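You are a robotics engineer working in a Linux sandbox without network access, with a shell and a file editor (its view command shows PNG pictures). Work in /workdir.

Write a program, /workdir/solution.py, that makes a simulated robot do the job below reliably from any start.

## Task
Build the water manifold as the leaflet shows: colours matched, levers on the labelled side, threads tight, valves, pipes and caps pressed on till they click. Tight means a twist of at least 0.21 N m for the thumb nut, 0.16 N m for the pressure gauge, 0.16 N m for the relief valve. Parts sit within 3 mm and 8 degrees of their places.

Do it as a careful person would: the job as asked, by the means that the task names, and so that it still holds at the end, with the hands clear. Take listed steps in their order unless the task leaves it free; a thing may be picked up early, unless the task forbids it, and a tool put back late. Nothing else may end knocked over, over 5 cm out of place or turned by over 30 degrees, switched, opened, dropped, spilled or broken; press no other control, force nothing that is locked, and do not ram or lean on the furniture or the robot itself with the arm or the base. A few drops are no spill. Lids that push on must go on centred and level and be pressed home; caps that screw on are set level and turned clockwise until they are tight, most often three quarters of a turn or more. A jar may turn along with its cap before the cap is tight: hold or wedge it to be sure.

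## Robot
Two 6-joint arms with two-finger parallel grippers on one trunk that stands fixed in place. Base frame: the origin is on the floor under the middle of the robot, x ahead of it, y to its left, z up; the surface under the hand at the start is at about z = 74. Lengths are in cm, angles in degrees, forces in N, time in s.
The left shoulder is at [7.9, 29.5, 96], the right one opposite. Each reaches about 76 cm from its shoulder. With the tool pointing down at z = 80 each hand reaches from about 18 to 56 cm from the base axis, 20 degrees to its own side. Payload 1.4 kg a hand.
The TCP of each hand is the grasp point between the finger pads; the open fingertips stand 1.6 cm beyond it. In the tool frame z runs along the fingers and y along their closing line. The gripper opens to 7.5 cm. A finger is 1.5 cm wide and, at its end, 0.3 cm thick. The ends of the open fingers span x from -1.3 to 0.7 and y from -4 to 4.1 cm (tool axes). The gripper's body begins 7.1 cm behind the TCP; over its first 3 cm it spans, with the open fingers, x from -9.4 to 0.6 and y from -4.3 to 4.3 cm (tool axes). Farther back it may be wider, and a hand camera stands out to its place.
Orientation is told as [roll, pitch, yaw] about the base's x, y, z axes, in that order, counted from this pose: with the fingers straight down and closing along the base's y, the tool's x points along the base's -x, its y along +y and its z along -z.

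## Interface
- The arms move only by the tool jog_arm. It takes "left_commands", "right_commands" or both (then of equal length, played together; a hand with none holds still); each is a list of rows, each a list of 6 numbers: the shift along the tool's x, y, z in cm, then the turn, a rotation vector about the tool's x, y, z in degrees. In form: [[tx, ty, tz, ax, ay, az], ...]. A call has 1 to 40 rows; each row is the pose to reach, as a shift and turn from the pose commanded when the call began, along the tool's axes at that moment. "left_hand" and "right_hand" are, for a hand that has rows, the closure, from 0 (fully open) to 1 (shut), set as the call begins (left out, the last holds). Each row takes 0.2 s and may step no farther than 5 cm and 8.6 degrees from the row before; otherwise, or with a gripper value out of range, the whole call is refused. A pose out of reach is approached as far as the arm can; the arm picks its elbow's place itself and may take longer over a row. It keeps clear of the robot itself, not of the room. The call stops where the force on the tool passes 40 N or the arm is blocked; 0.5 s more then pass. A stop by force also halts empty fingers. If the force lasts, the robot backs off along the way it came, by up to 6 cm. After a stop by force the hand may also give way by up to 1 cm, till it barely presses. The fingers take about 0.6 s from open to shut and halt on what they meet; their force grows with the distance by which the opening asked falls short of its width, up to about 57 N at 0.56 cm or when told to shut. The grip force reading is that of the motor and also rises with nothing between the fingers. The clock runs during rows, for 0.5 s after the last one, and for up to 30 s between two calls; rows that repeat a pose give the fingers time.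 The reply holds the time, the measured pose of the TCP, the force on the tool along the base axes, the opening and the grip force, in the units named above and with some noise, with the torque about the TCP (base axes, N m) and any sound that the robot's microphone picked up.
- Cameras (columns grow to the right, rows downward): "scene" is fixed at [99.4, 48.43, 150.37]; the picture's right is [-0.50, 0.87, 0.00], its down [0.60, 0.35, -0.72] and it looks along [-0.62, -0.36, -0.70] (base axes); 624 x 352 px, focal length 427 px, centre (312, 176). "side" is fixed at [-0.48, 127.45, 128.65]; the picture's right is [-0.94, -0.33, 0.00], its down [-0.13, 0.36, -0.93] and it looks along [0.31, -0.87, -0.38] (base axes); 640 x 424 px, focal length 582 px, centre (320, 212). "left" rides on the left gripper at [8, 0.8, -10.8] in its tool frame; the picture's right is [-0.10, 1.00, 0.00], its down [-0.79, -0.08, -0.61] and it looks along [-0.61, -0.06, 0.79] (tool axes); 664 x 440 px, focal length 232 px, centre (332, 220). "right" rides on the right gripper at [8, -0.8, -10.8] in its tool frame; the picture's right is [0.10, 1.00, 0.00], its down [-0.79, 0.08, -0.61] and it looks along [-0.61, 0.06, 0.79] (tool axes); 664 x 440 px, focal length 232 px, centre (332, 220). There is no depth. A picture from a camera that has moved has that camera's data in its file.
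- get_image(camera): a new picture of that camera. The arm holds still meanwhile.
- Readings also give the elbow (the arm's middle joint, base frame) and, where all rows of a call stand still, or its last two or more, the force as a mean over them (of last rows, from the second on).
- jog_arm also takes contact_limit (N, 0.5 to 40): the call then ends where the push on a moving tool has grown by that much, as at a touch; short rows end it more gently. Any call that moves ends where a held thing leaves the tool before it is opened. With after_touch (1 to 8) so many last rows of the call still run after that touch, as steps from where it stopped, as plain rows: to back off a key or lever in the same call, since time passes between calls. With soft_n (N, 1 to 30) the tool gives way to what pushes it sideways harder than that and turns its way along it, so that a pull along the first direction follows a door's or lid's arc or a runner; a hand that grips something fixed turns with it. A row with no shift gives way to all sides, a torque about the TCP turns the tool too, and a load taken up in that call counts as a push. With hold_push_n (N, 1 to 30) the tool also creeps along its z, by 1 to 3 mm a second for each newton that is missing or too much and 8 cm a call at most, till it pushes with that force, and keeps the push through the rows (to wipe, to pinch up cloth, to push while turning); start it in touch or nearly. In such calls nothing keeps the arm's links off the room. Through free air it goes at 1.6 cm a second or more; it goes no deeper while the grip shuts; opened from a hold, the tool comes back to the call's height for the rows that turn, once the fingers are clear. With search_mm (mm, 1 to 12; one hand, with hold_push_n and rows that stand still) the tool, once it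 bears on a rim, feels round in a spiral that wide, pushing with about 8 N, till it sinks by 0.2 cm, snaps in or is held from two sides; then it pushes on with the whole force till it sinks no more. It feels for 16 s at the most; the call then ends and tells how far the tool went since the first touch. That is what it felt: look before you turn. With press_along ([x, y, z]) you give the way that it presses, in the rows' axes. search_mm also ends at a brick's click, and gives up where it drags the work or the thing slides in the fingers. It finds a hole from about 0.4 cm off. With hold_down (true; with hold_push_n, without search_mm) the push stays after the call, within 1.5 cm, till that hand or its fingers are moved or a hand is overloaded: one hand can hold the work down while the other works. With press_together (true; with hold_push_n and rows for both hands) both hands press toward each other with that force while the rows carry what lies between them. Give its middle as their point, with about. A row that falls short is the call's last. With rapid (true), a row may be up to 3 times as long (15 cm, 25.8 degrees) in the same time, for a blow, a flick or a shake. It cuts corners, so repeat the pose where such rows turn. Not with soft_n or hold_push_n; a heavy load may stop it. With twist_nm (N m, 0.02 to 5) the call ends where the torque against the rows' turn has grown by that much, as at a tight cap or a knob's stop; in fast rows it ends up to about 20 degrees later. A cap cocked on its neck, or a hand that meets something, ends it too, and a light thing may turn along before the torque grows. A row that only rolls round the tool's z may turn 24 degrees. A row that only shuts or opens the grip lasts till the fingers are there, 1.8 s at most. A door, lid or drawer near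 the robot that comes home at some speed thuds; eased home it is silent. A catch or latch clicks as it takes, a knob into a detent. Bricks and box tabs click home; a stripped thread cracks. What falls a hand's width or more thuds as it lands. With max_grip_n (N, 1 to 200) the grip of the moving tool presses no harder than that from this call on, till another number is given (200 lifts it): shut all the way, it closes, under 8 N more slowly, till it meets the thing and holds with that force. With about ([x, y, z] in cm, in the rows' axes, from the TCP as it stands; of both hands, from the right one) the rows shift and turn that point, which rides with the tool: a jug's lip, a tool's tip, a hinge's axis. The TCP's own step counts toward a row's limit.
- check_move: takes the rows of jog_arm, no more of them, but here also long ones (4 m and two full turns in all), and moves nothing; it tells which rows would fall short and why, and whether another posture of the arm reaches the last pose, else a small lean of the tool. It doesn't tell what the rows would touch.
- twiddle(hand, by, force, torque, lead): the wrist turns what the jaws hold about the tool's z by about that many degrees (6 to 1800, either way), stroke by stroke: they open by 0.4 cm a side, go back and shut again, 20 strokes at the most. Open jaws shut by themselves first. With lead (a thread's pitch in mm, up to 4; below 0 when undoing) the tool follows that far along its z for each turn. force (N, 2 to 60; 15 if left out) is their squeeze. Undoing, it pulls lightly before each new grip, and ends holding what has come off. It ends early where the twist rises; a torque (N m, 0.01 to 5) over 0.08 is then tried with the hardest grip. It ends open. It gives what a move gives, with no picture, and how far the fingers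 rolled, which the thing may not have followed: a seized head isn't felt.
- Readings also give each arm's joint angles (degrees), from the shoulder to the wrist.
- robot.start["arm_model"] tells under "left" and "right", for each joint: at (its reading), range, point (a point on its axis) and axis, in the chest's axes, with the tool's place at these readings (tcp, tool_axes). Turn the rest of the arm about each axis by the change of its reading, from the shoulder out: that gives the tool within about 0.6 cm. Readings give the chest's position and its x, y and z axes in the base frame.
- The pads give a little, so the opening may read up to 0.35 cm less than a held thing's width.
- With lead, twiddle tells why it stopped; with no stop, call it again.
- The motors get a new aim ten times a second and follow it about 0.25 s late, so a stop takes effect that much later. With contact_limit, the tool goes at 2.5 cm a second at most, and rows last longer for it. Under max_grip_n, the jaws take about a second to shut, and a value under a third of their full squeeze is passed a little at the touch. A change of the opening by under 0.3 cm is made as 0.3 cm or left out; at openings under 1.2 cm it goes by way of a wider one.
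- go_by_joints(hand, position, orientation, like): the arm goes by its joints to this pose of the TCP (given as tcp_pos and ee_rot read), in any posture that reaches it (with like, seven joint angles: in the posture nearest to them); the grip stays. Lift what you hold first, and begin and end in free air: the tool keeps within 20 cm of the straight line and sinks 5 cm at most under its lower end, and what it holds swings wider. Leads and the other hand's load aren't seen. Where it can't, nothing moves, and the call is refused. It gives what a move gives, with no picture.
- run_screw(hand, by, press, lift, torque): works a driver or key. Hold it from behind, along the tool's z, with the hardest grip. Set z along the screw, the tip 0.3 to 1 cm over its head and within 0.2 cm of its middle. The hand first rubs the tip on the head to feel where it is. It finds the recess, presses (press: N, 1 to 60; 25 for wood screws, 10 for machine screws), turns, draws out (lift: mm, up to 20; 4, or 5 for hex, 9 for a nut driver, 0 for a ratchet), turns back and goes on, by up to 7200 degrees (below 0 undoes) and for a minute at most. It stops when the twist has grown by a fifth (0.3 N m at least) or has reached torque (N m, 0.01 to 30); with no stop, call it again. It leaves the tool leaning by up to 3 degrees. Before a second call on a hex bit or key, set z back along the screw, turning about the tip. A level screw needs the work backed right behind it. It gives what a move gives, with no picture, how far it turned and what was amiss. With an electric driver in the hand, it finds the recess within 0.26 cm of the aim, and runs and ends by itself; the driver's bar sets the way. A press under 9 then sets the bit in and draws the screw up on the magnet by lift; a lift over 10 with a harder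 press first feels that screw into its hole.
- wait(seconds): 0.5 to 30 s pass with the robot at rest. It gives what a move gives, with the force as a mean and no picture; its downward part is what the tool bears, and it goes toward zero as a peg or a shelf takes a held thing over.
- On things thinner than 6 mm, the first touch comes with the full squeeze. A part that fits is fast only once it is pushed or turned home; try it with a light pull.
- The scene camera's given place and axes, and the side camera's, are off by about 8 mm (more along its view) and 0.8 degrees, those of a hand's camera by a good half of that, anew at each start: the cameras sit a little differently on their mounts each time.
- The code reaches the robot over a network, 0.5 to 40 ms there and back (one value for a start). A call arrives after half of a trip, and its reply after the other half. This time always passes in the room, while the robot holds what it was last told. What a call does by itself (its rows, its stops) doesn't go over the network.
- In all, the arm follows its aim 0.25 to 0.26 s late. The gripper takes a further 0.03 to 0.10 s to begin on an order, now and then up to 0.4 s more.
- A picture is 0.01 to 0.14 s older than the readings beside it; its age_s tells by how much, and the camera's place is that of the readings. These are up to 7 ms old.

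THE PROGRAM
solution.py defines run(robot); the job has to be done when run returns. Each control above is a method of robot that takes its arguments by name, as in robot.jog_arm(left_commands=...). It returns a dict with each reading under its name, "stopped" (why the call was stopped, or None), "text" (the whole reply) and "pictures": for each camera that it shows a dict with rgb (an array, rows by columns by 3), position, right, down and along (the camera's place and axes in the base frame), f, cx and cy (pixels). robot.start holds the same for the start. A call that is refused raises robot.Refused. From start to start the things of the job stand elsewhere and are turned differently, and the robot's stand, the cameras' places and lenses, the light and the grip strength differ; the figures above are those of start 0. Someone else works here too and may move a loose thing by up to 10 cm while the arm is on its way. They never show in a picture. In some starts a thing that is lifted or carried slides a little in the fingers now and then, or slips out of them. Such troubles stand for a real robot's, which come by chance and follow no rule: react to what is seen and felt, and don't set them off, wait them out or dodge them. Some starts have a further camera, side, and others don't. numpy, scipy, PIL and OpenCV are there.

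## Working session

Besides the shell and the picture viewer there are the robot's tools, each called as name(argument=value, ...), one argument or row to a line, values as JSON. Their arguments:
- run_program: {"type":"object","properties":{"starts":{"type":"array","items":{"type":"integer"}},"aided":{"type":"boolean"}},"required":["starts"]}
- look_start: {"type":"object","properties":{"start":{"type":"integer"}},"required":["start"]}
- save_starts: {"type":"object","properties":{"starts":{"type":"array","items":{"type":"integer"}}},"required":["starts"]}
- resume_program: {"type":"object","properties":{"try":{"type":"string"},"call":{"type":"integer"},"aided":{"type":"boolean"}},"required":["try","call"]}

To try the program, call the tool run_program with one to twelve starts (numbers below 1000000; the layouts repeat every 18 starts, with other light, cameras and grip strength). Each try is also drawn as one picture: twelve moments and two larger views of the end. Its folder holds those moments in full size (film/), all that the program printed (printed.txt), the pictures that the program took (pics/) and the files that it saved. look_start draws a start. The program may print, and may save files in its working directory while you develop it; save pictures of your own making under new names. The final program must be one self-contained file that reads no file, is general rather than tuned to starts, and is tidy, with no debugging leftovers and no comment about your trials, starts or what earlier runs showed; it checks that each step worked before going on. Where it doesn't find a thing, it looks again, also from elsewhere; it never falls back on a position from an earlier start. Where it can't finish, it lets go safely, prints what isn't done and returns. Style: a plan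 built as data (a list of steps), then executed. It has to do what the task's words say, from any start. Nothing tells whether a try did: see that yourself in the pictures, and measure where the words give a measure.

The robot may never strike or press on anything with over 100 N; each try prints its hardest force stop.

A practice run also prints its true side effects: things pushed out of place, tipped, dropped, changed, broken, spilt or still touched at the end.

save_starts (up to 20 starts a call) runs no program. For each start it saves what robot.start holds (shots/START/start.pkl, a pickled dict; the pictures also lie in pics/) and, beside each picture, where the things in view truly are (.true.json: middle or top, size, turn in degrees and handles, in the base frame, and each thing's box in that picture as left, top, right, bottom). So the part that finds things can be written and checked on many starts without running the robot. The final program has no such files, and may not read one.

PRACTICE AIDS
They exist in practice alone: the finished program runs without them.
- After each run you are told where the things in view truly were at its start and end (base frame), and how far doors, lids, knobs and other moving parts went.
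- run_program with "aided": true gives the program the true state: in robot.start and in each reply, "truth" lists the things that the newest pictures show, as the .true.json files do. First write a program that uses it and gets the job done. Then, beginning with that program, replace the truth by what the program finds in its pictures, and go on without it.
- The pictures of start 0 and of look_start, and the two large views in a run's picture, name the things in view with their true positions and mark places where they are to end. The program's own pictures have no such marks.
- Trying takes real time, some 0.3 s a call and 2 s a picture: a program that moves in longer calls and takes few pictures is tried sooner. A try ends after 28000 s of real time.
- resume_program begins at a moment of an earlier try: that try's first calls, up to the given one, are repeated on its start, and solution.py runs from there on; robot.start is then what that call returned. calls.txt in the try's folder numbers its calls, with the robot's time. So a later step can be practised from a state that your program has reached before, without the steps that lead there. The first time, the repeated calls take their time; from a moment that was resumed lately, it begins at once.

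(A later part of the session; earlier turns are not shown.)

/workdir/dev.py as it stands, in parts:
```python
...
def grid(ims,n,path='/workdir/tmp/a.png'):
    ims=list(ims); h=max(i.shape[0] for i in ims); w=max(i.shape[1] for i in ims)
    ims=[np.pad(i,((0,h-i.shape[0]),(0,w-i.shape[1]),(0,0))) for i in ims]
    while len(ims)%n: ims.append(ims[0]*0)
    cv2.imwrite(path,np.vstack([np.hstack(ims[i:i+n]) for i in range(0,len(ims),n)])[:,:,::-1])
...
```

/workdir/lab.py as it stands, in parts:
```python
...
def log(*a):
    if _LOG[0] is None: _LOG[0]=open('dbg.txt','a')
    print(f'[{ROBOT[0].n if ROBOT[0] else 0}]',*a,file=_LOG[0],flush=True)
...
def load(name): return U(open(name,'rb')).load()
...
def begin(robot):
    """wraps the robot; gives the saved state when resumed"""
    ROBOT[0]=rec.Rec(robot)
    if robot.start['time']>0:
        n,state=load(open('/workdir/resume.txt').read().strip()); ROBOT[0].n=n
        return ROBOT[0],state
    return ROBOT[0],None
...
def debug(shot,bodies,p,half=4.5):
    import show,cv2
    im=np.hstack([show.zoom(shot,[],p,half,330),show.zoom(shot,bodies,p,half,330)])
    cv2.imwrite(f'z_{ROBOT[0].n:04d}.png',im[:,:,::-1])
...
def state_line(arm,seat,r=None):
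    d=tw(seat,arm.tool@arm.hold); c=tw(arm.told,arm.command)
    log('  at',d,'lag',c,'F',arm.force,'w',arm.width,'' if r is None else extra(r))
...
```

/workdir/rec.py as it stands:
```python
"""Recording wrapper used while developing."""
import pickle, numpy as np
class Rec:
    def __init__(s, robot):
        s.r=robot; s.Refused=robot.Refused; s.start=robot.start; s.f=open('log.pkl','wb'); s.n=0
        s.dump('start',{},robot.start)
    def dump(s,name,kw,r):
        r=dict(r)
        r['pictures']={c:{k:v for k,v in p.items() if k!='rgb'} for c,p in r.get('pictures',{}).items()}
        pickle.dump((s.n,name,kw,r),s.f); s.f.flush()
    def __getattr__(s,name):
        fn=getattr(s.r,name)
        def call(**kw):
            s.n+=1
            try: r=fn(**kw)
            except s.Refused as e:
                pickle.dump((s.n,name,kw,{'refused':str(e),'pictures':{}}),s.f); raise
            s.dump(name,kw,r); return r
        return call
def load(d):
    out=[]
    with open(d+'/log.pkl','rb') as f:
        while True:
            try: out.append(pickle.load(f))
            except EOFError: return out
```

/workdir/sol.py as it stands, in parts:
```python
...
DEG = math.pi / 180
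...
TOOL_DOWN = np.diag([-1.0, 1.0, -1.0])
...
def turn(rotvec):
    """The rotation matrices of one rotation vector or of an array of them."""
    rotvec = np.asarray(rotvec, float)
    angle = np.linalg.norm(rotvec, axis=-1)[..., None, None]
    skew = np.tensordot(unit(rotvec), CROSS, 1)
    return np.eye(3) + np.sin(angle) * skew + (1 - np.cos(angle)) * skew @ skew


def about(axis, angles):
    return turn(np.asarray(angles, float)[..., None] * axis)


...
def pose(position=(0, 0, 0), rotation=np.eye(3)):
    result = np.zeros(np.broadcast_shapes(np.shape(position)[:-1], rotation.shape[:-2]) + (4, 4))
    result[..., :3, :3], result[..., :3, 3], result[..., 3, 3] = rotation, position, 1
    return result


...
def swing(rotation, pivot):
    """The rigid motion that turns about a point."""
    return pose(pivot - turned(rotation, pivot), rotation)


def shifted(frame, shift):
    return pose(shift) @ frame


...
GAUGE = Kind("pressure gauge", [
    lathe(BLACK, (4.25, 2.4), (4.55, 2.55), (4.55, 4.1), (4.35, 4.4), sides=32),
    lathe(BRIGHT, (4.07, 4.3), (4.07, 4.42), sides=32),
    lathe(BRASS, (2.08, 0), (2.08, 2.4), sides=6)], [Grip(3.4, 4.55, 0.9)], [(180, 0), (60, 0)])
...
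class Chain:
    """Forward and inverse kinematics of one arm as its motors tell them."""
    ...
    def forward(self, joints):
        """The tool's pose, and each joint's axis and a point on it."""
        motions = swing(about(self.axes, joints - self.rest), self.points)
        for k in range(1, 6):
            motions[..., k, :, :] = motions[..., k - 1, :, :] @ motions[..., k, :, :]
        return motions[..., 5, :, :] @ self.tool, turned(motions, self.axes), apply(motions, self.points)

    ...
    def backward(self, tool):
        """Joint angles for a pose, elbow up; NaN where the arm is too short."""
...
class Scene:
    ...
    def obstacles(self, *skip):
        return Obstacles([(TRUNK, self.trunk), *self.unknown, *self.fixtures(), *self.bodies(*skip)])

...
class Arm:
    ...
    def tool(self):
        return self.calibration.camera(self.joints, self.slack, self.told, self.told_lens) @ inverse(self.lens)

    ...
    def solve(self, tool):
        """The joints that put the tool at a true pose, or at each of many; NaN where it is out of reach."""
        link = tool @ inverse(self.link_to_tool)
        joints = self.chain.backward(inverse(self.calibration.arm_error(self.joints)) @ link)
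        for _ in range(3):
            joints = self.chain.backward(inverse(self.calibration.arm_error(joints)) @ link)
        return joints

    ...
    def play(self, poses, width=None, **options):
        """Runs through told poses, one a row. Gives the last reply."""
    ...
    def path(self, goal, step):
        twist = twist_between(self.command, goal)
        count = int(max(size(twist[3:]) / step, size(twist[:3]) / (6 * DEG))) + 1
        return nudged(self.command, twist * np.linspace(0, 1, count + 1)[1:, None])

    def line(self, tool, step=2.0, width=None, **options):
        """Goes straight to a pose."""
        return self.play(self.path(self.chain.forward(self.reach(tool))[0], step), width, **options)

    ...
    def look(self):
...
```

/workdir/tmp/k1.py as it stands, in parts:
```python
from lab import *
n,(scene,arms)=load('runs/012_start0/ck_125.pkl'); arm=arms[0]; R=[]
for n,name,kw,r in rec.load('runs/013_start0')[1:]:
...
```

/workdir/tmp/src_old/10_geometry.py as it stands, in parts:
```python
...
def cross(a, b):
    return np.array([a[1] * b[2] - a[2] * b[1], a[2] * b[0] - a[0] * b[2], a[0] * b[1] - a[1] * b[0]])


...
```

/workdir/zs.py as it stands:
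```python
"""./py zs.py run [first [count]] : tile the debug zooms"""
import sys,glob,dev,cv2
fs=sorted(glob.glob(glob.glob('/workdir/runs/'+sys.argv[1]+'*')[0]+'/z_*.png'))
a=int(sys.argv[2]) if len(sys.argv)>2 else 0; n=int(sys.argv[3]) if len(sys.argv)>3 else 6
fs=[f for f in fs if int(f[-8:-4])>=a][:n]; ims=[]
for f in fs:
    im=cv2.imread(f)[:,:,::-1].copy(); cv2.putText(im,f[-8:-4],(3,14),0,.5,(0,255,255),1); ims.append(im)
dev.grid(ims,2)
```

```bash
cd /workdir; cut -c1-460 runs/021_start0/dbg.txt| sed 's/,\[[^]]*\]$//';  ./py zs.py 021 0 4
```

```text
[463] [(-180, -43, None), (-165, -32, None), (-150, -19, None), (-135, -4, None), (-120, 11, 1.5), (-105, 29, 1.5), (-90, 36, 1.5), (-75, 43, 1.5), (-60, 50, 1.5), (-45, 54, 1.5), (-30, 57, 1.5), (-15, 57, 1.5), (0, 55, 1.5), (15, 52, 1.5), (30, 46, 1.5), (45, 39, 1.5), (60, 27, 1.5), (75, 10, 1.5), (90, -6, None), (105, -21, None), (120, -34, None), (135, -47, None), (150, -58, None), (165, -55, None), (180, -43, None)]
[463] -120 80
[464] 120
[464]   at [  -1.76    0.13 -120.56   -0.04   -0.66    0.37] lag [-0.15 -0.45  0.23 -0.09  0.44  0.22] F [-2.5  0.7  0.2] w 0.0  stopped=None M=[-0.07, -0.02, 0.05]
[466] 320
[466]   at [  -1.81   -0.41 -120.65   -0.     -0.73    0.26] lag [ 0.27 -0.29  0.32 -0.11  0.49  0.3 ] F [-4.6  0.5 -0.3] w 0.0  stopped=None M=[-0.08, 0.0, 0.05]
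[468] 520
[468]   at [  -2.18   -0.31 -120.8    -0.06   -0.78    0.2 ] lag [ 0.33 -0.6   0.48 -0.07  0.53  0.31] F [-3.5  0.5 -0.4] w 0.0  stopped=None M=[-0.03, -0.02, 0.02]
[470] 720
[470]   at [  -1.86   -0.34 -120.99   -0.02   -0.6     0.24] lag [ 0.23 -0.36  0.68 -0.1   0.35  0.21] F [-8.7  1.3 -0.9] w 0.0  stopped=None M=[-0.04, -0.04, 0.03]
[472] 920
[472]   at [  -2.02   -0.32 -120.85   -0.1    -0.79    0.08] lag [ 0.28 -0.48  0.53 -0.02  0.54  0.32] F [1.  0.9 0.2] w 0.0  stopped=None M=[0.03, -0.01, 0.05]
[474] 1120
[474]   at [  -2.33   -0.3  -120.85   -0.07   -0.76    0.05] lag [ 0.38 -0.73  0.54 -0.07  0.5   0.29] F [-6.1  0.  -0.7] w 0.0  stopped=None M=[-0.02, -0.04, 0.06]
[476] 1320
[476]   at [  -2.24   -0.22 -120.85   -0.01   -0.91    0.11] lag [ 0.29 -0.68  0.53 -0.12  0.67  0.17] F [-9.4  2.1 -1.5] w 0.0  stopped=None M=[-0.1, -0.03, 0.03]
[478] 1520
[478]   at [  -1.96   -0.4  -120.7     0.     -0.72   -0.06] lag [ 0.32 -0.41  0.38 -0.12  0.47  0.29] F [-3.9  0.7 -0.5] w 0.0  stopped=None M=[-0.05, 0.0, 0.07]
[480] 1720
[480]   at [  -2.33   -0.3  -120.85   -0.04   -0.76   -0.03] lag [ 0.38 -0.73  0.54 -0.1   0.51  0.21] F [-9.   0.9 -0.1] w 0.0  stopped=None M=[-0.04, -0.05, 0.04]
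[482] 1920
[482]   at [  -1.8    -0.41 -120.95   -0.05   -0.76   -0.09] lag [ 0.27 -0.29  0.62 -0.06  0.52  0.21] F [-7.3  1.  -0.1] w 0.0  stopped=None M=[-0.07, -0.03, 0.06]
[484] 2120
[484]   at [  -1.96   -0.4  -120.99    0.05   -0.79   -0.12] lag [ 0.32 -0.41  0.68 -0.17  0.55  0.19] F [-6.7  1.3  0.1] w 0.0  stopped=None M=[-0.01, -0.04, 0.08]
[486] 2320
[486]   at [  -1.96   -0.4  -120.9     0.06   -0.79   -0.27] lag [ 0.32 -0.41  0.58 -0.17  0.55  0.28] F [-5.4  1.1  0. ] w 0.0  stopped=None M=[-0.03, -0.02, 0.05]
[488] 2520
[488]   at [  -2.05   -0.07 -120.66   -0.11   -0.85   -0.33] lag [ 0.12 -0.59  0.33 -0.02  0.62  0.27] F [-7.7  2.2  0.2] w 0.0  stopped=None M=[-0.06, -0.03, 0.04]
[490] 2720
[490]   at [  -1.81   -0.41 -120.95    0.04   -0.82   -0.35] lag [ 0.27 -0.29  0.62 -0.15  0.58  0.24] F [ 1.   0.  -0.9] w 0.0  stopped=None M=[0.0, 0.01, 0.07]
[492] 2920
[492]   at [  -1.96   -0.4  -120.9    -0.02   -0.85   -0.39] lag [ 0.32 -0.41  0.58 -0.09  0.6   0.23] F [-6.2  0.7 -0.2] w 0.0  stopped=None M=[0.03, 0.0, 0.05]
[494] 3120
[494]   at [  -1.87   -0.33 -120.7     0.01   -0.74   -0.47] lag [ 0.23 -0.36  0.38 -0.12  0.49  0.26] F [-5.5  0.3 -0.3] w 0.0  stopped=None M=[-0.04, -0.07, 0.06]
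[496] 3320
[496]   at [  -1.96   -0.4  -120.9    -0.1    -0.84   -0.44] lag [ 0.32 -0.41  0.58 -0.01  0.58  0.17] F [-0.3  0.2  0. ] w 0.0  stopped=None M=[-0.02, -0.04, 0.02]
[498] 3520
[498]   at [  -2.21   -0.47 -121.14   -0.1    -0.78   -0.55] lag [ 0.46 -0.57  0.83 -0.02  0.51  0.23] F [-7.7  1.5 -0.8] w 0.0  stopped=None M=[-0.07, -0.03, 0.04]
[500] 3720
[500]   at [  -1.86   -0.33 -121.1    -0.13   -0.81   -0.55] lag [ 0.23 -0.36  0.78  0.02  0.56  0.17] F [-7.   0.9  0.1] w 0.0  stopped=None M=[-0.05, 0.05, 0.02]
[502] 3920
[502]   at [  -1.98   -0.16 -120.9    -0.06   -0.87   -0.74] lag [ 0.16 -0.51  0.58 -0.06  0.63  0.29] F [-8.5  1.8  0.8] w 0.0  stopped=None M=[-0.02, -0.04, 0.06]
[504] 4120
[504]   at [  -2.12   -0.38 -120.55   -0.11   -0.86   -0.73] lag [ 0.37 -0.53  0.23 -0.01  0.6   0.24] F [-5.8  0.3 -1. ] w 0.0  stopped=None M=[-0.03, 0.0, 0.01]
[506] 4320
[506]   at [  -1.59   -0.5  -120.65   -0.01   -0.79   -0.75] lag [ 0.26 -0.09  0.32 -0.08  0.54  0.2 ] F [-0.9 -0.6  0.7] w 0.0  stopped=None M=[-0.02, 0.06, 0.05]
[508] 4520
[508]   at [  -2.27   -0.38 -120.8    -0.23   -0.81   -0.76] lag [ 0.42 -0.65  0.48  0.1   0.54  0.16] F [-4.7  0.2 -0.4] w 0.0  stopped=None M=[-0.02, -0.04, 0.04]
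[510] 4720
[510]   at [  -1.92   -0.25 -121.05   -0.06   -0.81   -0.96] lag [ 0.19 -0.44  0.73 -0.06  0.56  0.3 ] F [-8.2  1.3 -0.5] w 0.0  stopped=None M=[-0.03, 0.0, 0.02]
[512] 4920
[512]   at [  -2.08   -0.23 -120.8     0.01   -0.86   -0.99] lag [ 0.24 -0.56  0.48 -0.14  0.62  0.28] F [-5.   1.5 -0.2] w 0.0  stopped=None M=[-0.02, -0.06, 0.11]
[514] 5120
[514]   at [  -1.63   -0.65 -120.8     0.01   -0.98   -1.08] lag [ 0.39 -0.06  0.47 -0.1   0.73  0.31] F [-1.  -0.3 -1.8] w 0.0  stopped=None M=[-0.05, 0.0, 0.07]
[516] 5320
[516]   at [  -1.8    -0.41 -120.85   -0.03   -0.79   -1.03] lag [ 0.27 -0.28  0.52 -0.08  0.54  0.2 ] F [-4.8  0.2  0.1] w 0.0  stopped=None M=[-0.08, -0.01, 0.07]
[518] 5520
[518]   at [  -2.04   -0.08 -120.95   -0.13   -0.88   -1.11] lag [ 0.12 -0.59  0.63  0.    0.64  0.22] F [-8.8  2.   0.2] w 0.0  stopped=None M=[-0.05, -0.01, 0.07]
[520] 5720
[520]   at [  -1.89   -0.09 -121.1     0.01   -0.85   -1.16] lag [ 0.07 -0.46  0.78 -0.13  0.62  0.21] F [-7.2  0.8 -1. ] w 0.0  stopped=None M=[-0.05, 0.01, 0.08]
[522] 5920
[522]   at [  -1.86   -0.33 -120.7    -0.16   -0.76   -1.12] lag [ 0.23 -0.36  0.38  0.04  0.51  0.13] F [-3.9  0.4 -0.4] w 0.0  stopped=None M=[-0.02, -0.02, 0.04]
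[524] 6120
[524]   at [  -1.86   -0.33 -121.1    -0.09   -0.86   -1.34] lag [ 0.23 -0.36  0.78 -0.02  0.61  0.29] F [ 0.4  0.3 -0.5] w 0.0  stopped=None M=[-0.05, -0.04, 0.07]
[526] 6320
[526]   at [  -1.83   -0.17 -120.85   -0.08   -0.81   -1.27] lag [ 0.11 -0.39  0.53 -0.04  0.57  0.16] F [-8.2  1.8 -0.1] w 0.0  stopped=None M=[-0.1, -0.02, 0.02]
[528] 6520
[528]   at [  -1.96   -0.4  -120.6    -0.05   -0.81   -1.49] lag [ 0.32 -0.4   0.28 -0.07  0.56  0.33] F [-3.4  0.  -0.2] w 0.0  stopped=None M=[-0.03, -0.02, 0.06]
[530] 6720
[530]   at [  -1.81   -0.41 -120.65    0.     -0.84   -1.38] lag [ 0.27 -0.28  0.32 -0.11  0.6   0.16] F [-8.   1.1 -0.3] w 0.0  stopped=None M=[-0.08, -0.02, 0.11]
[532] 6920
[532]   at [  -2.02   -0.32 -120.95   -0.03   -0.85   -1.39] lag [ 0.28 -0.48  0.63 -0.09  0.6   0.12] F [-6.9  0.3 -0.8] w 0.0  stopped=None M=[-0.09, -0.04, 0.05]
[534] 7120
[534]   at [  -1.92   -0.24 -120.95   -0.13   -0.88   -1.46] lag [ 0.19 -0.43  0.63  0.01  0.63  0.13] F [-6.6  1.4  0.3] w 0.0  stopped=None M=[-0.06, -0.04, 0.04]
[536] 7320
[536]   at [  -2.18   -0.3  -120.8    -0.13   -0.95   -1.63] lag [ 0.33 -0.6   0.48  0.01  0.7   0.25] F [-5.7  0.8  0.8] w 0.0  stopped=None M=[-0.02, -0.01, 0.05]
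[538] 7520
[538]   at [  -2.14   -0.15 -120.85   -0.17   -0.85   -1.6 ] lag [ 0.21 -0.63  0.53  0.04  0.6   0.16] F [-5.1  0.9  0.1] w 0.0  stopped=None M=[-0.02, -0.03, 0.11]
[540] 7720
[540]   at [  -2.09   -0.63 -120.94   -0.     -0.83   -1.65] lag [ 0.54 -0.42  0.62 -0.11  0.57  0.16] F [ 1.4 -0.5 -1. ] w 0.0  stopped=None M=[-0.01, -0.04, 0.06]
[542] 7920
[542]   at [-0.14 -0.62 55.85  0.32 -0.83 -1.67] lag [0. 0. 0. 0. 0. 0.] F [-0.4 -0.3 -0.2] w 0.0 stopped in row 6 (left hand): the held thing left the tool; the commanded pose is now the measured one stopped=stopped in row 6 (left hand): the held thing left the tool; the commanded pose is now the measured one M=[0.0, -0.02, -0.01]
[542] checkpoint 
[545] 53.07253646402121 [-0.94 -0.07 52.85  0.29 -1.08 -2.21] [0.04, 0.02, 0.05] [ 2.8 -4.6  1.3] 0.0 
[546] 50.07253646402121 [-1.18  0.18 49.67  0.24 -0.99 -2.09] [0.04, 0.0, 0.07] [ 2.2 -3.  -0.2] 0.0 
[547] 47.07253646402121 [-1.06  0.05 46.85  0.25 -0.95 -2.05] [0.08, -0.03, 0.07] [ 2.1 -3.5  0.3] 0.0 
[548] 44.07253646402121 [-0.85  0.07 43.84  0.26 -0.89 -2.05] [0.01, 0.05, 0.04] [ 1.8 -2.4  0.2] 0.0 
[549] 41.07253646402121 [-0.59 -0.23 40.97  0.18 -0.58 -2.06] [0.04, 0.03, 0.03] [ 2.1 -2.4  0. ] 0.0 
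[550] 38.07253646402121 [-0.12 -0.22 38.14  0.13 -0.32 -2.05] [0.04, -0.03, 0.07] [ 5.8 -4.6  0. ] 0.0 
[551] 35.07253646402121 [ 0.5  -0.4  35.15  0.11 -0.27 -2.1 ] [0.05, 0.05, 0.07] [ 2.2 -3.4  2.2] 0.0 
[552] 32.07253646402121 [ 0.31 -0.18 32.11  0.09 -0.26 -2.08] [0.06, 0.04, 0.03] [ 1.9 -2.8  1.5] 0.0 
[553] 29.072536464021212 [ 0.37 -0.3  29.21  0.11 -0.24 -2.07] [0.03, 0.01, 0.08] [ 2.4 -2.   1. ] 0.0 
[554] 26.072536464021212 [ 0.15 -0.2  26.1   0.11 -0.24 -2.07] [-0.02, 0.06, 0.04] [ 3.3 -2.4  1.6] 0.0 
[555] 23.072536464021212 [ 0.23 -0.42 22.91  0.1  -0.21 -2.06] [0.06, 0.02, 0.05] [ 1.7 -2.7 -0.5] 0.0 
[556] 20.072536464021212 [ 0.31 -0.12 19.94  0.12 -0.23 -2.05] [0.03, 0.07, 0.09] [ 3.3 -3.2  0.4] 0.0 
[557] 17.072536464021212 [ 0.47 -0.33 17.31  0.08 -0.17 -2.06] [0.05, 0.0, 0.08] [ 3.  -1.7  1.1] 0.0 
[558] 14.072536464021212 [ 0.39  0.01 14.04  0.07 -0.15 -2.07] [0.05, 0.06, 0.06] [ 1.1 -1.8  0.9] 0.0 
[559] 11.072536464021212 [ 0.32 -0.36 11.35  0.05 -0.08 -2.07] [0.05, 0.09, 0.08] [ 5.6 -2.9  0.8] 0.0 
[560] 8.072536464021212 [ 0.46 -0.19  8.29  0.05 -0.07 -2.1 ] [-0.01, 0.02, 0.03] [-2.6  0.1  1.7] 0.0 
[561] 5.072536464021212 [ 0.44  0.05  5.33  0.06 -0.08 -2.1 ] [0.0, 0.04, 0.07] [ 1.5 -1.2  1.5] 0.0 
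[562] 2.072536464021212 [ 0.59 -0.29  2.52  0.05 -0.09 -2.1 ] [0.07, 0.11, 0.03] [ 1.3 -2.1  0.2] 0.0 
[563] -0.927463535978788 [ 0.39  0.12 -0.65  0.05 -0.06 -2.1 ] [0.02, -0.01, 0.06] [ 1.7 -1.   1. ] 0.0 
[564] -3.927463535978788 [ 0.42  0.05 -3.7   0.   -0.06 -2.1 ] [0.07, 0.02, 0.07] [ 1.4 -2.   0.5] 0.0 
```

View /workdir/runs/021_start0/film.png

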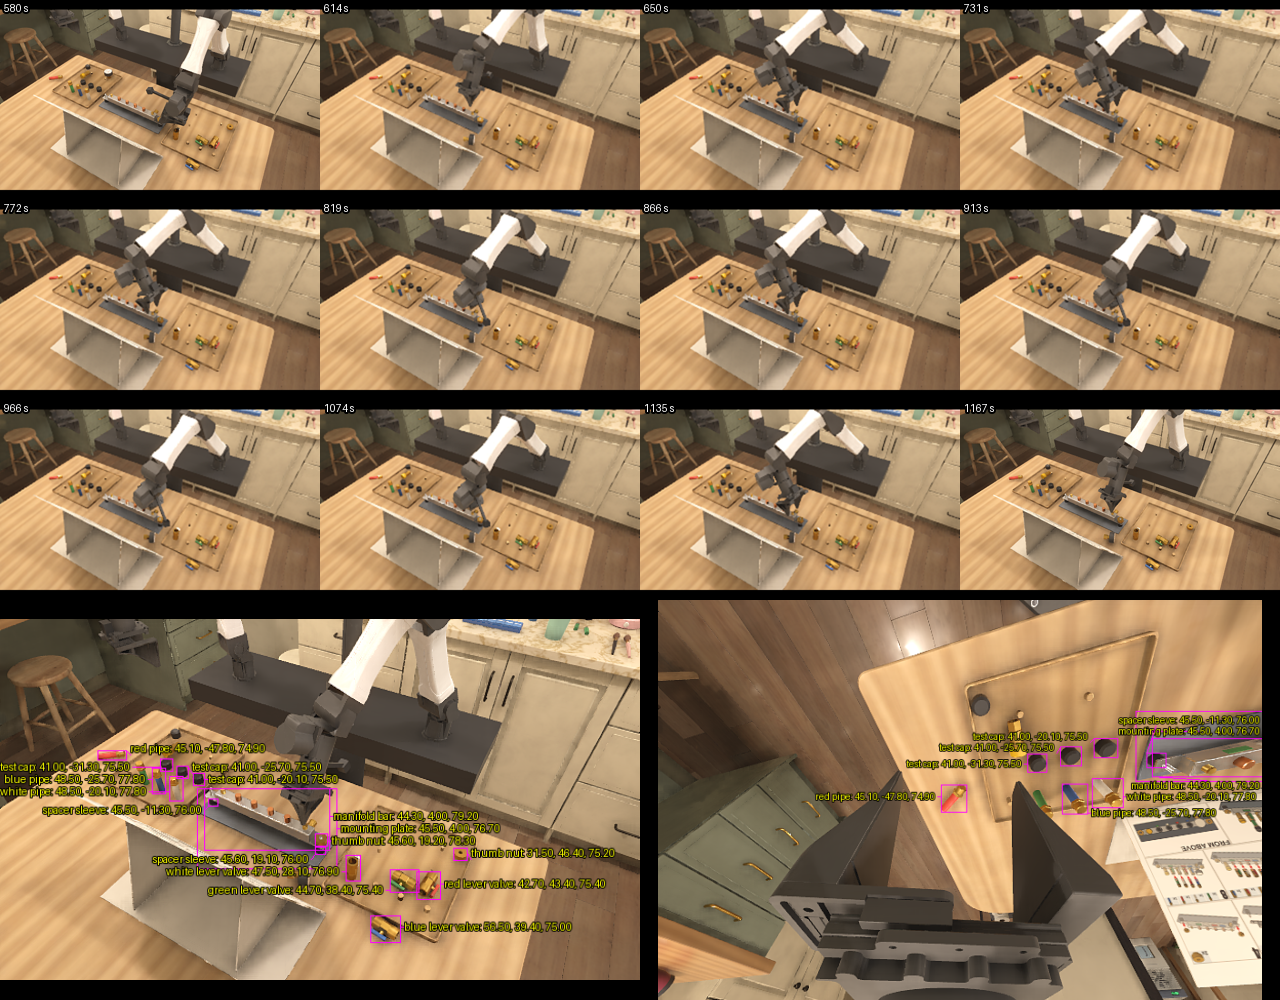

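```bash
cd /workdir; ./py -c "
import rec
for n,name,kw,r in rec.load('runs/021_start0')[:4]: print(n,name,{k:(v if 'comm' not in k else v[:4]) for k,v in kw.items()},r['text'][:700])
"
cat > solution.py <<'E'
import sys; sys.path.insert(0,'/workdir')
from lab import *
def run(robot):
    robot,state=begin(robot)
    try:
        scene,arms,c,seat=state; arm=c.arm; centre=seat[:3,3]
        T0=arm.tool; dz=0; ob=scene.obstacles(arm.held)
        def rows(a,b,z):
            n=int(abs(a-b)/7.6)+1
            g=np.array([shifted(swing(about(Z,x*DEG),centre)@T0,Z*z) for x in np.linspace(a,b,n+1)[1:]])
            return list(arm.chain.forward(arm.solve(g))[0])
        for a in range(0,-120,-15):
            r=arm.play(rows(a,a-15,0)); state_line(arm,seat,r)
            sh=arm.look(); debug(sh,[(GAUGE.solids,arm.tool@arm.hold)],seat[:3,3]+Z*2)
            if arm.width<3: break
    except Exception: log(traceback.format_exc())
E

```

```text
0 start {} time: 625.7
left_tcp_pos: [45.49, 14.27, 84.76]
left_ee_rot: [-1.6, -33.8, 2.2]
left_ft_force: [0.1, -0.8, 1.1]
left_moment: [0.01, 0.0, -0.02]
left_width: 0.0
left_gripper_force: 43.6
left_joint angles: [24.6, 21.9, 0.0, 113.2, 13.4, 103.1, 22.6]
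left_elbow: [16.8, 25.1, 120.51]
right_tcp_pos: [27.93, -42.46, 98.19]
right_ee_rot: [-0.3, -1.6, -21.3]
right_ft_force: [-0.5, -0.2, -0.4]
right_moment: [0.04, 0.05, 0.0]
right_width: 7.5
right_gripper_force: 0.1
right_joint angles: [-28.3, 3.6, 0.0, 100.2, 74.5, 90.1, -7.0]
right_elbow: [9.2, -31.71, 122.31]
left joints allow a turn about the tool's z of: [140.0, -90.0]
chest position: [-0.0, 0.01, 96.0]
chest axes: [[1.0, 0.0, 0.0], [0.0, 1.0, 0
464 jog_arm {'left_commands': [[0.0, 0.0, 0.0, 0.0, 0.0, 0.0], [0.0, 0.0, 0.0, 0.0, 0.0, 0.0], [-0.23506815390156532, 0.12635954604856714, -0.19128891146645088, 3.784795322784039, 0.2378380777524113, 5.790720760054227], [-0.21208999044306154, 0.14721649964455352, -0.18171044319096552, 7.8550753799077535, 0.5361721638137429, 12.08428445519112]], 'twist_nm': 0.25, 'left_hand': 1.0} time: 630.1
left_tcp_pos: [45.21, 14.96, 84.54]
left_ee_rot: [-3.1, -31.5, -117.1]
left_ft_force: [-2.5, 0.7, 0.2]
left_moment: [-0.07, -0.02, 0.05]
left_width: 0.0
left_gripper_force: 43.6
left_joint angles: [14.7, 45.0, 0.0, 73.4, 72.6, 60.1, -106.3]
left_elbow: [26.01, 24.81, 114.69]
right_tcp_pos: [27.93, -42.46, 98.19]
right_ee_rot: [-0.3, -1.7, -21.3]
right_ft_force: [0.2, 0.0, 0.3]
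right_moment: [0.03, -0.01, 0.0]
right_width: 7.5
right_gripper_force: 0.0
right_joint angles: [-28.3, 3.6, 0.0, 100.2, 74.5, 90.1, -7.0]
right_elbow: [9.2, -31.71, 122.31]
left joints allow a turn about the tool's z of: [10.0, -230.0]
chest position: [-0.0, 0.01, 96.0]
chest axes: [[1.0, 0.0, 0.0], [0.0, 1
465 jog_arm {'left_commands': [[0.0, 0.0, 0.0, -5.832282830834412e-17, 1.7729677829678855e-15, 5.194535734975873e-15], [0.0, 0.0, 0.0, -5.832282830834412e-17, 1.7729677829678855e-15, 5.194535734975873e-15], [0.0024872224091687656, 0.02913359784831826, 0.03885095497740565, -4.129160932594697, -0.251961072593444, -6.308739266493675], [-0.01534287455800154, 0.0635095694856993, 0.04320760928675327, -8.269901519771771, -0.5152718307891878, -12.617453668681165]], 'left_hand': 0.2799999999999999} time: 636.9
left_tcp_pos: [45.72, 14.55, 84.9]
left_ee_rot: [-3.1, -34.5, 81.9]
left_ft_force: [0.6, -1.6, -0.5]
left_moment: [0.03, -0.05, -0.04]
left_width: 5.4
left_gripper_force: 0.1
left_joint angles: [29.0, 44.3, 0.0, 74.6, 71.6, 123.2, 113.0]
left_elbow: [23.9, 20.12, 114.91]
right_tcp_pos: [27.94, -42.46, 98.19]
right_ee_rot: [-0.3, -1.7, -21.3]
right_ft_force: [-0.6, 0.4, -0.4]
right_moment: [0.0, 0.01, -0.02]
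right_width: 7.5
right_gripper_force: 0.1
right_joint angles: [-28.3, 3.6, 0.0, 100.2, 74.5, 90.1, -7.0]
right_elbow: [9.2, -31.71, 122.31]
left joints allow a turn about the tool's z of: [240.0, 0.0]
chest position: [-0.0, 0.01, 96.0]
chest axes: [[1.0, 0.0, 0.0], [0.0, 1.0, 
466 jog_arm {'left_commands': [[0.0, 0.0, 0.0, 1.1162997025760082e-14, -1.6412503152753687e-16, 4.245109808581624e-16], [0.0, 0.0, 0.0, 1.1162997025760082e-14, -1.6412503152753687e-16, 4.245109808581624e-16], [0.015561415020954428, -0.002223424754774328, -0.027891206829266935, 3.97774254830847, 0.24616120119851068, 6.029285447093151], [0.029669286627566294, 0.0014742923023050025, -0.05287521260428463, 7.940823877425442, 0.5000624845536619, 12.05112167697591]], 'twist_nm': 0.25, 'left_hand': 1.0} time: 643.6
left_tcp_pos: [45.23, 14.91, 84.43]
left_ee_rot: [-2.7, -31.8, -117.4]
left_ft_force: [-4.6, 0.5, -0.3]
left_moment: [-0.08, 0.0, 0.05]
left_width: 0.0
left_gripper_force: 43.7
left_joint angles: [14.6, 44.9, 0.0, 73.8, 72.0, 59.8, -106.5]
left_elbow: [26.0, 24.79, 114.71]
right_tcp_pos: [27.94, -42.46, 98.19]
right_ee_rot: [-0.3, -1.7, -21.3]
right_ft_force: [0.4, -0.2, -0.1]
right_moment: [0.01, -0.03, 0.0]
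right_width: 7.5
right_gripper_force: 0.0
right_joint angles: [-28.3, 3.6, 0.0, 100.2, 74.5, 90.1, -7.0]
right_elbow: [9.2, -31.71, 122.31]
left joints allow a turn about the tool's z of: [10.0, -230.0]
chest position: [-0.0, 0.01, 96.0]
chest axes: [[1.0, 0.0, 0.0], [0.0, 1
```

resume_program(
  try="020_start0",
  call=463,
  aided=true,
)

```text
start 0: the program ran to its end; ended at 628 s after 3 calls; force stops 0; side effects: none; picture: runs/022_start0/film.png
truly, at the start (base frame, cm): mounting plate middle [45.5, 4.0, 76.7], turned -90.0 degrees; manifold bar middle [28.7, 3.0, 76.1], turned -82.0 degrees; spacer sleeve middle [34.3, 53.0, 75.1], turned -124.0 degrees; spacer sleeve middle [39.8, 52.7, 75.1], turned 149.0 degrees; thumb nut middle [31.5, 46.4, 75.2], turned -84.0 degrees; thumb nut middle [29.4, 37.6, 75.2], turned 178.0 degrees; blue lever valve middle [56.5, 39.4, 75.0], turned -8.0 degrees; blue pipe middle [48.5, -25.7, 77.8], turned -90.0 degrees; test cap middle [41.0, -20.1, 75.5], turned -90.0 degrees; red lever valve middle [42.7, 43.4, 75.4], turned 85.0 degrees; red pipe middle [45.1, -47.8, 74.9], turned -139.0 degrees; test cap middle [41.0, -25.7, 75.5], turned -90.0 degrees; white lever valve middle [47.5, 28.1, 76.9], turned -90.0 degrees; white pipe middle [48.5, -20.1, 77.8], turned -90.0 degrees; test cap middle [41.0, -31.3, 75.5], turned -90.0 degrees; green lever valve middle [44.7, 38.4, 75.4], turned -9.0 degrees
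truly, at the end (base frame, cm): mounting plate middle [45.5, 4.0, 76.7], turned -90.0 degrees; manifold bar middle [44.3, 4.0, 79.2], turned -90.0 degrees; spacer sleeve middle [45.5, -11.3, 76.0], turned 149.0 degrees; spacer sleeve middle [45.6, 19.1, 76.0], turned 88.0 degrees; thumb nut middle [31.5, 46.4, 75.2], turned -84.0 degrees; thumb nut middle [45.6, 19.2, 78.3], turned -109.0 degrees; blue lever valve middle [56.5, 39.4, 75.0], turned -8.0 degrees; blue pipe middle [48.5, -25.7, 77.8], turned -90.0 degrees; test cap middle [41.0, -20.1, 75.5], turned -90.0 degrees; red lever valve middle [42.7, 43.4, 75.4], turned 85.0 degrees; red pipe middle [45.1, -47.8, 74.9], turned -139.0 degrees; test cap middle [41.0, -25.7, 75.5], turned -90.0 degrees; white lever valve middle [47.5, 28.1, 76.9], turned -90.0 degrees; white pipe middle [48.5, -20.1, 77.8], turned -90.0 degrees; test cap middle [41.0, -31.3, 75.5], turned -90.0 degrees; green lever valve middle [44.7, 38.4, 75.4], turned -9.0 degrees
```

```bash
cd /workdir; cut -c1-460 runs/022_start0/dbg.txt| sed 's/,\[[^]]*\]$//';  ./py zs.py 022 0 8
```

```text
[464]   at [ -0.16   0.14 -15.87  -0.02  -0.56  -0.09] lag [-0.53 -1.1   0.55  0.13  0.48  0.69] F [ 0.6 -0.1 -0.7] w 0.0  stopped=None M=[0.0, 0.0, 0.06]
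```

```bash
cd /workdir; ls runs/021_start0/film runs/022_start0/film runs/020_start0/film; cat runs/021_start0/printed.txt | head; sed -n '420,466p' runs/021_start0/calls.txt | tr '\n' ';'; echo; sed -n '420,466p' runs/020_start0/calls.txt | tr '\n' ';'; ./py -c "
import dev,glob,cv2
ims=[]
for r in ('020','022'):
  for f in sorted(glob.glob('runs/'+r+'_start0/film/*'))[:12]:
    im=cv2.imread(f)[:,:,::-1]
    if im.shape[1]<700: 
      im=im[60:300,120:440].copy(); cv2.putText(im,r+' '+f.split('/')[-1],(3,14),0,.45,(0,255,255),1); ims.append(im)
dev.grid(ims,6)
"
```

```text
runs/020_start0/film:
00_580s.png
01_580s.png
02_580s.png
03_613s.png
04_613s.png
05_613s.png
06_613s.png
07_613s.png
08_613s.png
09_626s.png
10_626s.png
11_626s.png

runs/021_start0/film:
00_580s.png
01_614s.png
02_650s.png
03_731s.png
04_772s.png
05_819s.png
06_866s.png
07_913s.png
08_966s.png
09_1074s.png
10_1135s.png
11_1167s.png

runs/022_start0/film:
00_625s.png
01_625s.png
02_625s.png
03_625s.png
04_625s.png
05_625s.png
06_628s.png
07_628s.png
08_628s.png
09_628s.png
10_628s.png
11_628s.png
420 581.9 s jog_arm;421 583.0 s jog_arm;422 584.7 s jog_arm;423 590.1 s jog_arm;424 591.8 s jog_arm;425 592.8 s wait;426 592.8 s get_image;427 593.8 s jog_arm;428 594.5 s jog_arm;429 595.2 s jog_arm;430 596.0 s jog_arm;431 597.0 s wait;432 597.0 s get_image;433 598.3 s jog_arm;434 599.0 s jog_arm;435 599.9 s jog_arm;436 600.7 s jog_arm;437 601.4 s jog_arm;438 602.1 s jog_arm;439 602.8 s jog_arm;440 603.5 s jog_arm;441 604.3 s jog_arm;442 605.6 s jog_arm;443 607.6 s jog_arm;444 608.7 s wait;445 608.7 s get_image;446 614.1 s jog_arm;447 615.1 s wait;448 615.1 s get_image;449 615.9 s jog_arm;450 616.6 s jog_arm;451 617.4 s jog_arm;452 618.1 s jog_arm;453 618.9 s jog_arm;454 619.9 s wait;455 619.9 s get_image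;456 620.7 s jog_arm;457 621.4 s jog_arm;458 622.1 s jog_arm;459 622.8 s jog_arm;460 623.5 s jog_arm;461 624.3 s jog_arm;462 625.0 s jog_arm;463 625.7 s jog_arm;464 630.1 s jog_arm;465 636.9 s jog_arm;466 643.6 s jog_arm;
420 581.9 s jog_arm;421 583.0 s jog_arm;422 584.7 s jog_arm;423 590.1 s jog_arm;424 591.8 s jog_arm;425 592.8 s wait;426 592.8 s get_image;427 593.8 s jog_arm;428 594.5 s jog_arm;429 595.2 s jog_arm;430 596.0 s jog_arm;431 597.0 s wait;432 597.0 s get_image;433 598.3 s jog_arm;434 599.0 s jog_arm;435 599.9 s jog_arm;436 600.7 s jog_arm;437 601.4 s jog_arm;438 602.1 s jog_arm;439 602.8 s jog_arm;440 603.5 s jog_arm;441 604.3 s jog_arm;442 605.6 s jog_arm;443 607.1 s jog_arm;444 608.1 s wait;445 608.1 s get_image;446 613.3 s jog_arm;447 614.3 s wait;448 614.3 s get_image;449 615.1 s jog_arm;450 615.8 s jog_arm;451 616.5 s jog_arm;452 617.3 s jog_arm;453 618.0 s jog_arm;454 619.0 s wait;455 619.0 s get_image;456 619.8 s jog_arm;457 620.5 s jog_arm;458 621.2 s jog_arm;459 622.0 s jog_arm;460 622.7 s jog_arm;461 623.4 s jog_arm;462 624.1 s jog_arm;463 624.8 s jog_arm;464 625.8 s wait;465 625.8 s get_image;
```

View /workdir/tmp/a.png

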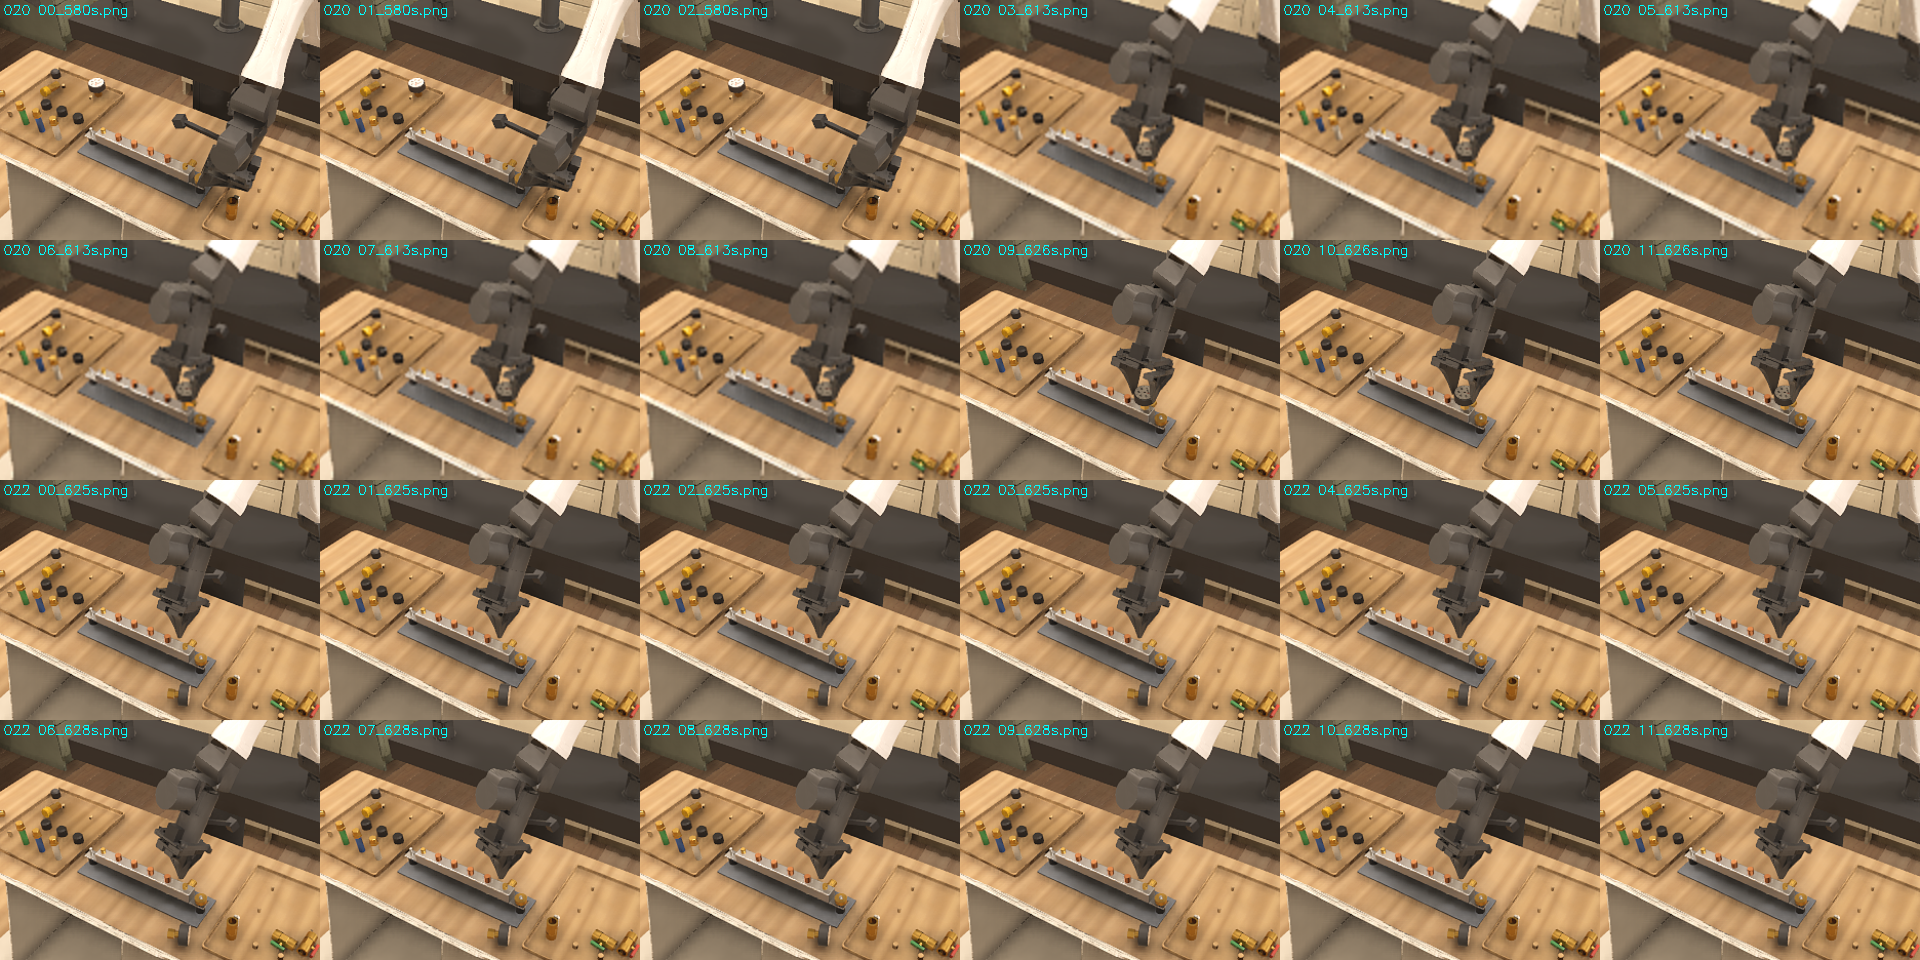

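```bash
cd /workdir
cat > lagdata.py <<'E'
"""per call: commanded joints, measured joints, wrench"""
from lab import *
def rows_of(run,chains=None,cmd=None):
    L=rec.load(run); out=[]
    st=pickle.load(open('/workdir/shots/%d/start.pkl'%(int(run.split('start')[1])%18),'rb'))
    ch={s:Chain(st['arm_model'][s],np.array(st['chest position'])) for s in('left','right')}
    def told(r,s): return pose(r[s+'_tcp_pos'],Rotation.from_euler('xyz',r[s+'_ee_rot'],degrees=True).as_matrix()@TOOL_DOWN)
    cmd=cmd or {s:told(L[0][3],s) for s in ch}; prev={s:ch[s].backward(told(L[0][3],s)) for s in ch}
    for n,name,kw,r in L[1:]:
        if 'left_tcp_pos' not in r: continue
        for s in ch:
            rows=kw.get(s+'_commands'); T=told(r,s); q=ch[s].backward(T)
            if rows:
                P=[cmd[s]@pose(x[:3],turn(np.array(x[3:])*DEG)) for x in rows]; pc=P[-2] if len(P)>1 else cmd[s]; cmd[s]=P[-1]
                if r['stopped']: cmd[s]=T
                if 'hold_push_n' in kw: cmd[s]=None
                if cmd[s] is None: return out
                out.append(dict(n=n,side=s,q=q,qc=ch[s].backward(cmd[s]),dq=q-prev[s],dc=ch[s].backward(cmd[s])-ch[s].backward(pc),F=np.array(r[s+'_ft_force']),M=np.array(r[s+'_moment']),w=r[s+'_width'],chain=ch[s],T=T,rows=len(rows),stopped=r['stopped']))
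            prev[s]=q
    return out
def jac(ch,q):
    T,ax,pt=ch.forward(q); return np.c_[ax,np.cross(ax,T[:3,3]-pt)/100]
E
cat > tmp/l1.py <<'E'
from lagdata import *
D=[]
for r in ('012_start0','015_start0','011_start21','011_start22','010_start7'): D+=rows_of('/workdir/runs/'+r)
for r,ck in (('016_start0','015_start0/ck_260'),('018_start0','016_start0/ck_298'),('019_start0','018_start0/ck_419'),('020_start0','018_start0/ck_419')):
    n,st=load(f'/workdir/runs/{ck}.pkl'); D+=rows_of('/workdir/runs/'+r,cmd={a.side:a.command for a in st[1]})
D=[d for d in D if np.isfinite(d['qc']).all() and np.isfinite(d['q']).all() and not d['stopped']]
lag=np.array([d['qc']-d['q'] for d in D])/DEG; tau=np.array([-jac(d['chain'],d['q'])@np.r_[d['M'],d['F']] for d in D]); dq=np.array([d['dq'] for d in D])/DEG
free=np.array([d['w']>7.3 for d in D]); print(len(D),free.sum())
import matplotlib; matplotlib.use('Agg'); import matplotlib.pyplot as P
f,a=P.subplots(2,6,figsize=(18,6))
for j in range(6):
    a[0,j].scatter(lag[:,j],tau[:,j],s=5,c=free); a[1,j].scatter(np.arcsinh(dq[:,j]*5),lag[:,j],s=5,c=free); a[1,j].set_ylim(-2,2)
    print(j,np.polyfit(lag[:,j],tau[:,j],1))
P.tight_layout(); P.savefig('tmp/a.png',dpi=80)
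E
./py tmp/l1.py
```

```text
557 250Traceback (most recent call last):
  File "/workdir/tmp/l1.py", line 9, in <module>
    import matplotlib; matplotlib.use('Agg'); import matplotlib.pyplot as P
    ^^^^^^^^^^^^^^^^^
ModuleNotFoundError: No module named 'matplotlib'
```

```bash
cd /workdir; cat >> dev.py <<'E'
def scatter(x,y,c=None,title='',w=300,h=260,ylim=None):
    im=np.full((h,w,3),255,np.uint8); x=np.asarray(x);y=np.asarray(y); x0,x1=x.min(),x.max(); y0,y1=ylim or (y.min(),y.max())
    fx=lambda v:int(5+(w-10)*(v-x0)/(x1-x0+1e-9)); fy=lambda v:int(h-5-(h-25)*(v-y0)/(y1-y0+1e-9))
    cv2.line(im,(fx(0),0),(fx(0),h),(200,200,200)); cv2.line(im,(0,fy(0)),(w,fy(0)),(200,200,200))
    for k in range(len(x)): cv2.circle(im,(fx(x[k]),fy(y[k])),1,(0,0,200) if c is None or c[k] else (220,0,0),-1)
    cv2.putText(im,f'{title} x {x0:.2f}..{x1:.2f} y {y0:.2f}..{y1:.2f}',(3,12),0,.38,(0,0,0),1); return im
E
sed -i '/^import matplotlib/,$d' tmp/l1.py; cat >> tmp/l1.py <<'E'
import dev
for j in range(6): print(j,np.polyfit(lag[:,j],tau[:,j],1))
dev.grid([dev.scatter(lag[:,j],tau[:,j],free,f'tau/lag{j}') for j in range(6)]+[dev.scatter(np.arcsinh(dq[:,j]*5),lag[:,j],free,f'lag/dq{j}',ylim=(-2,2)) for j in range(6)],6)
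E
./py tmp/l1.py
```

```text
557 250
0 [ 0.34 -0.01]
1 [ 0.26 -0.18]
2 [ 0.5  -0.22]
3 [-0.41 -0.17]
4 [ 0.04 -0.02]
5 [ 0.1 -0. ]
```

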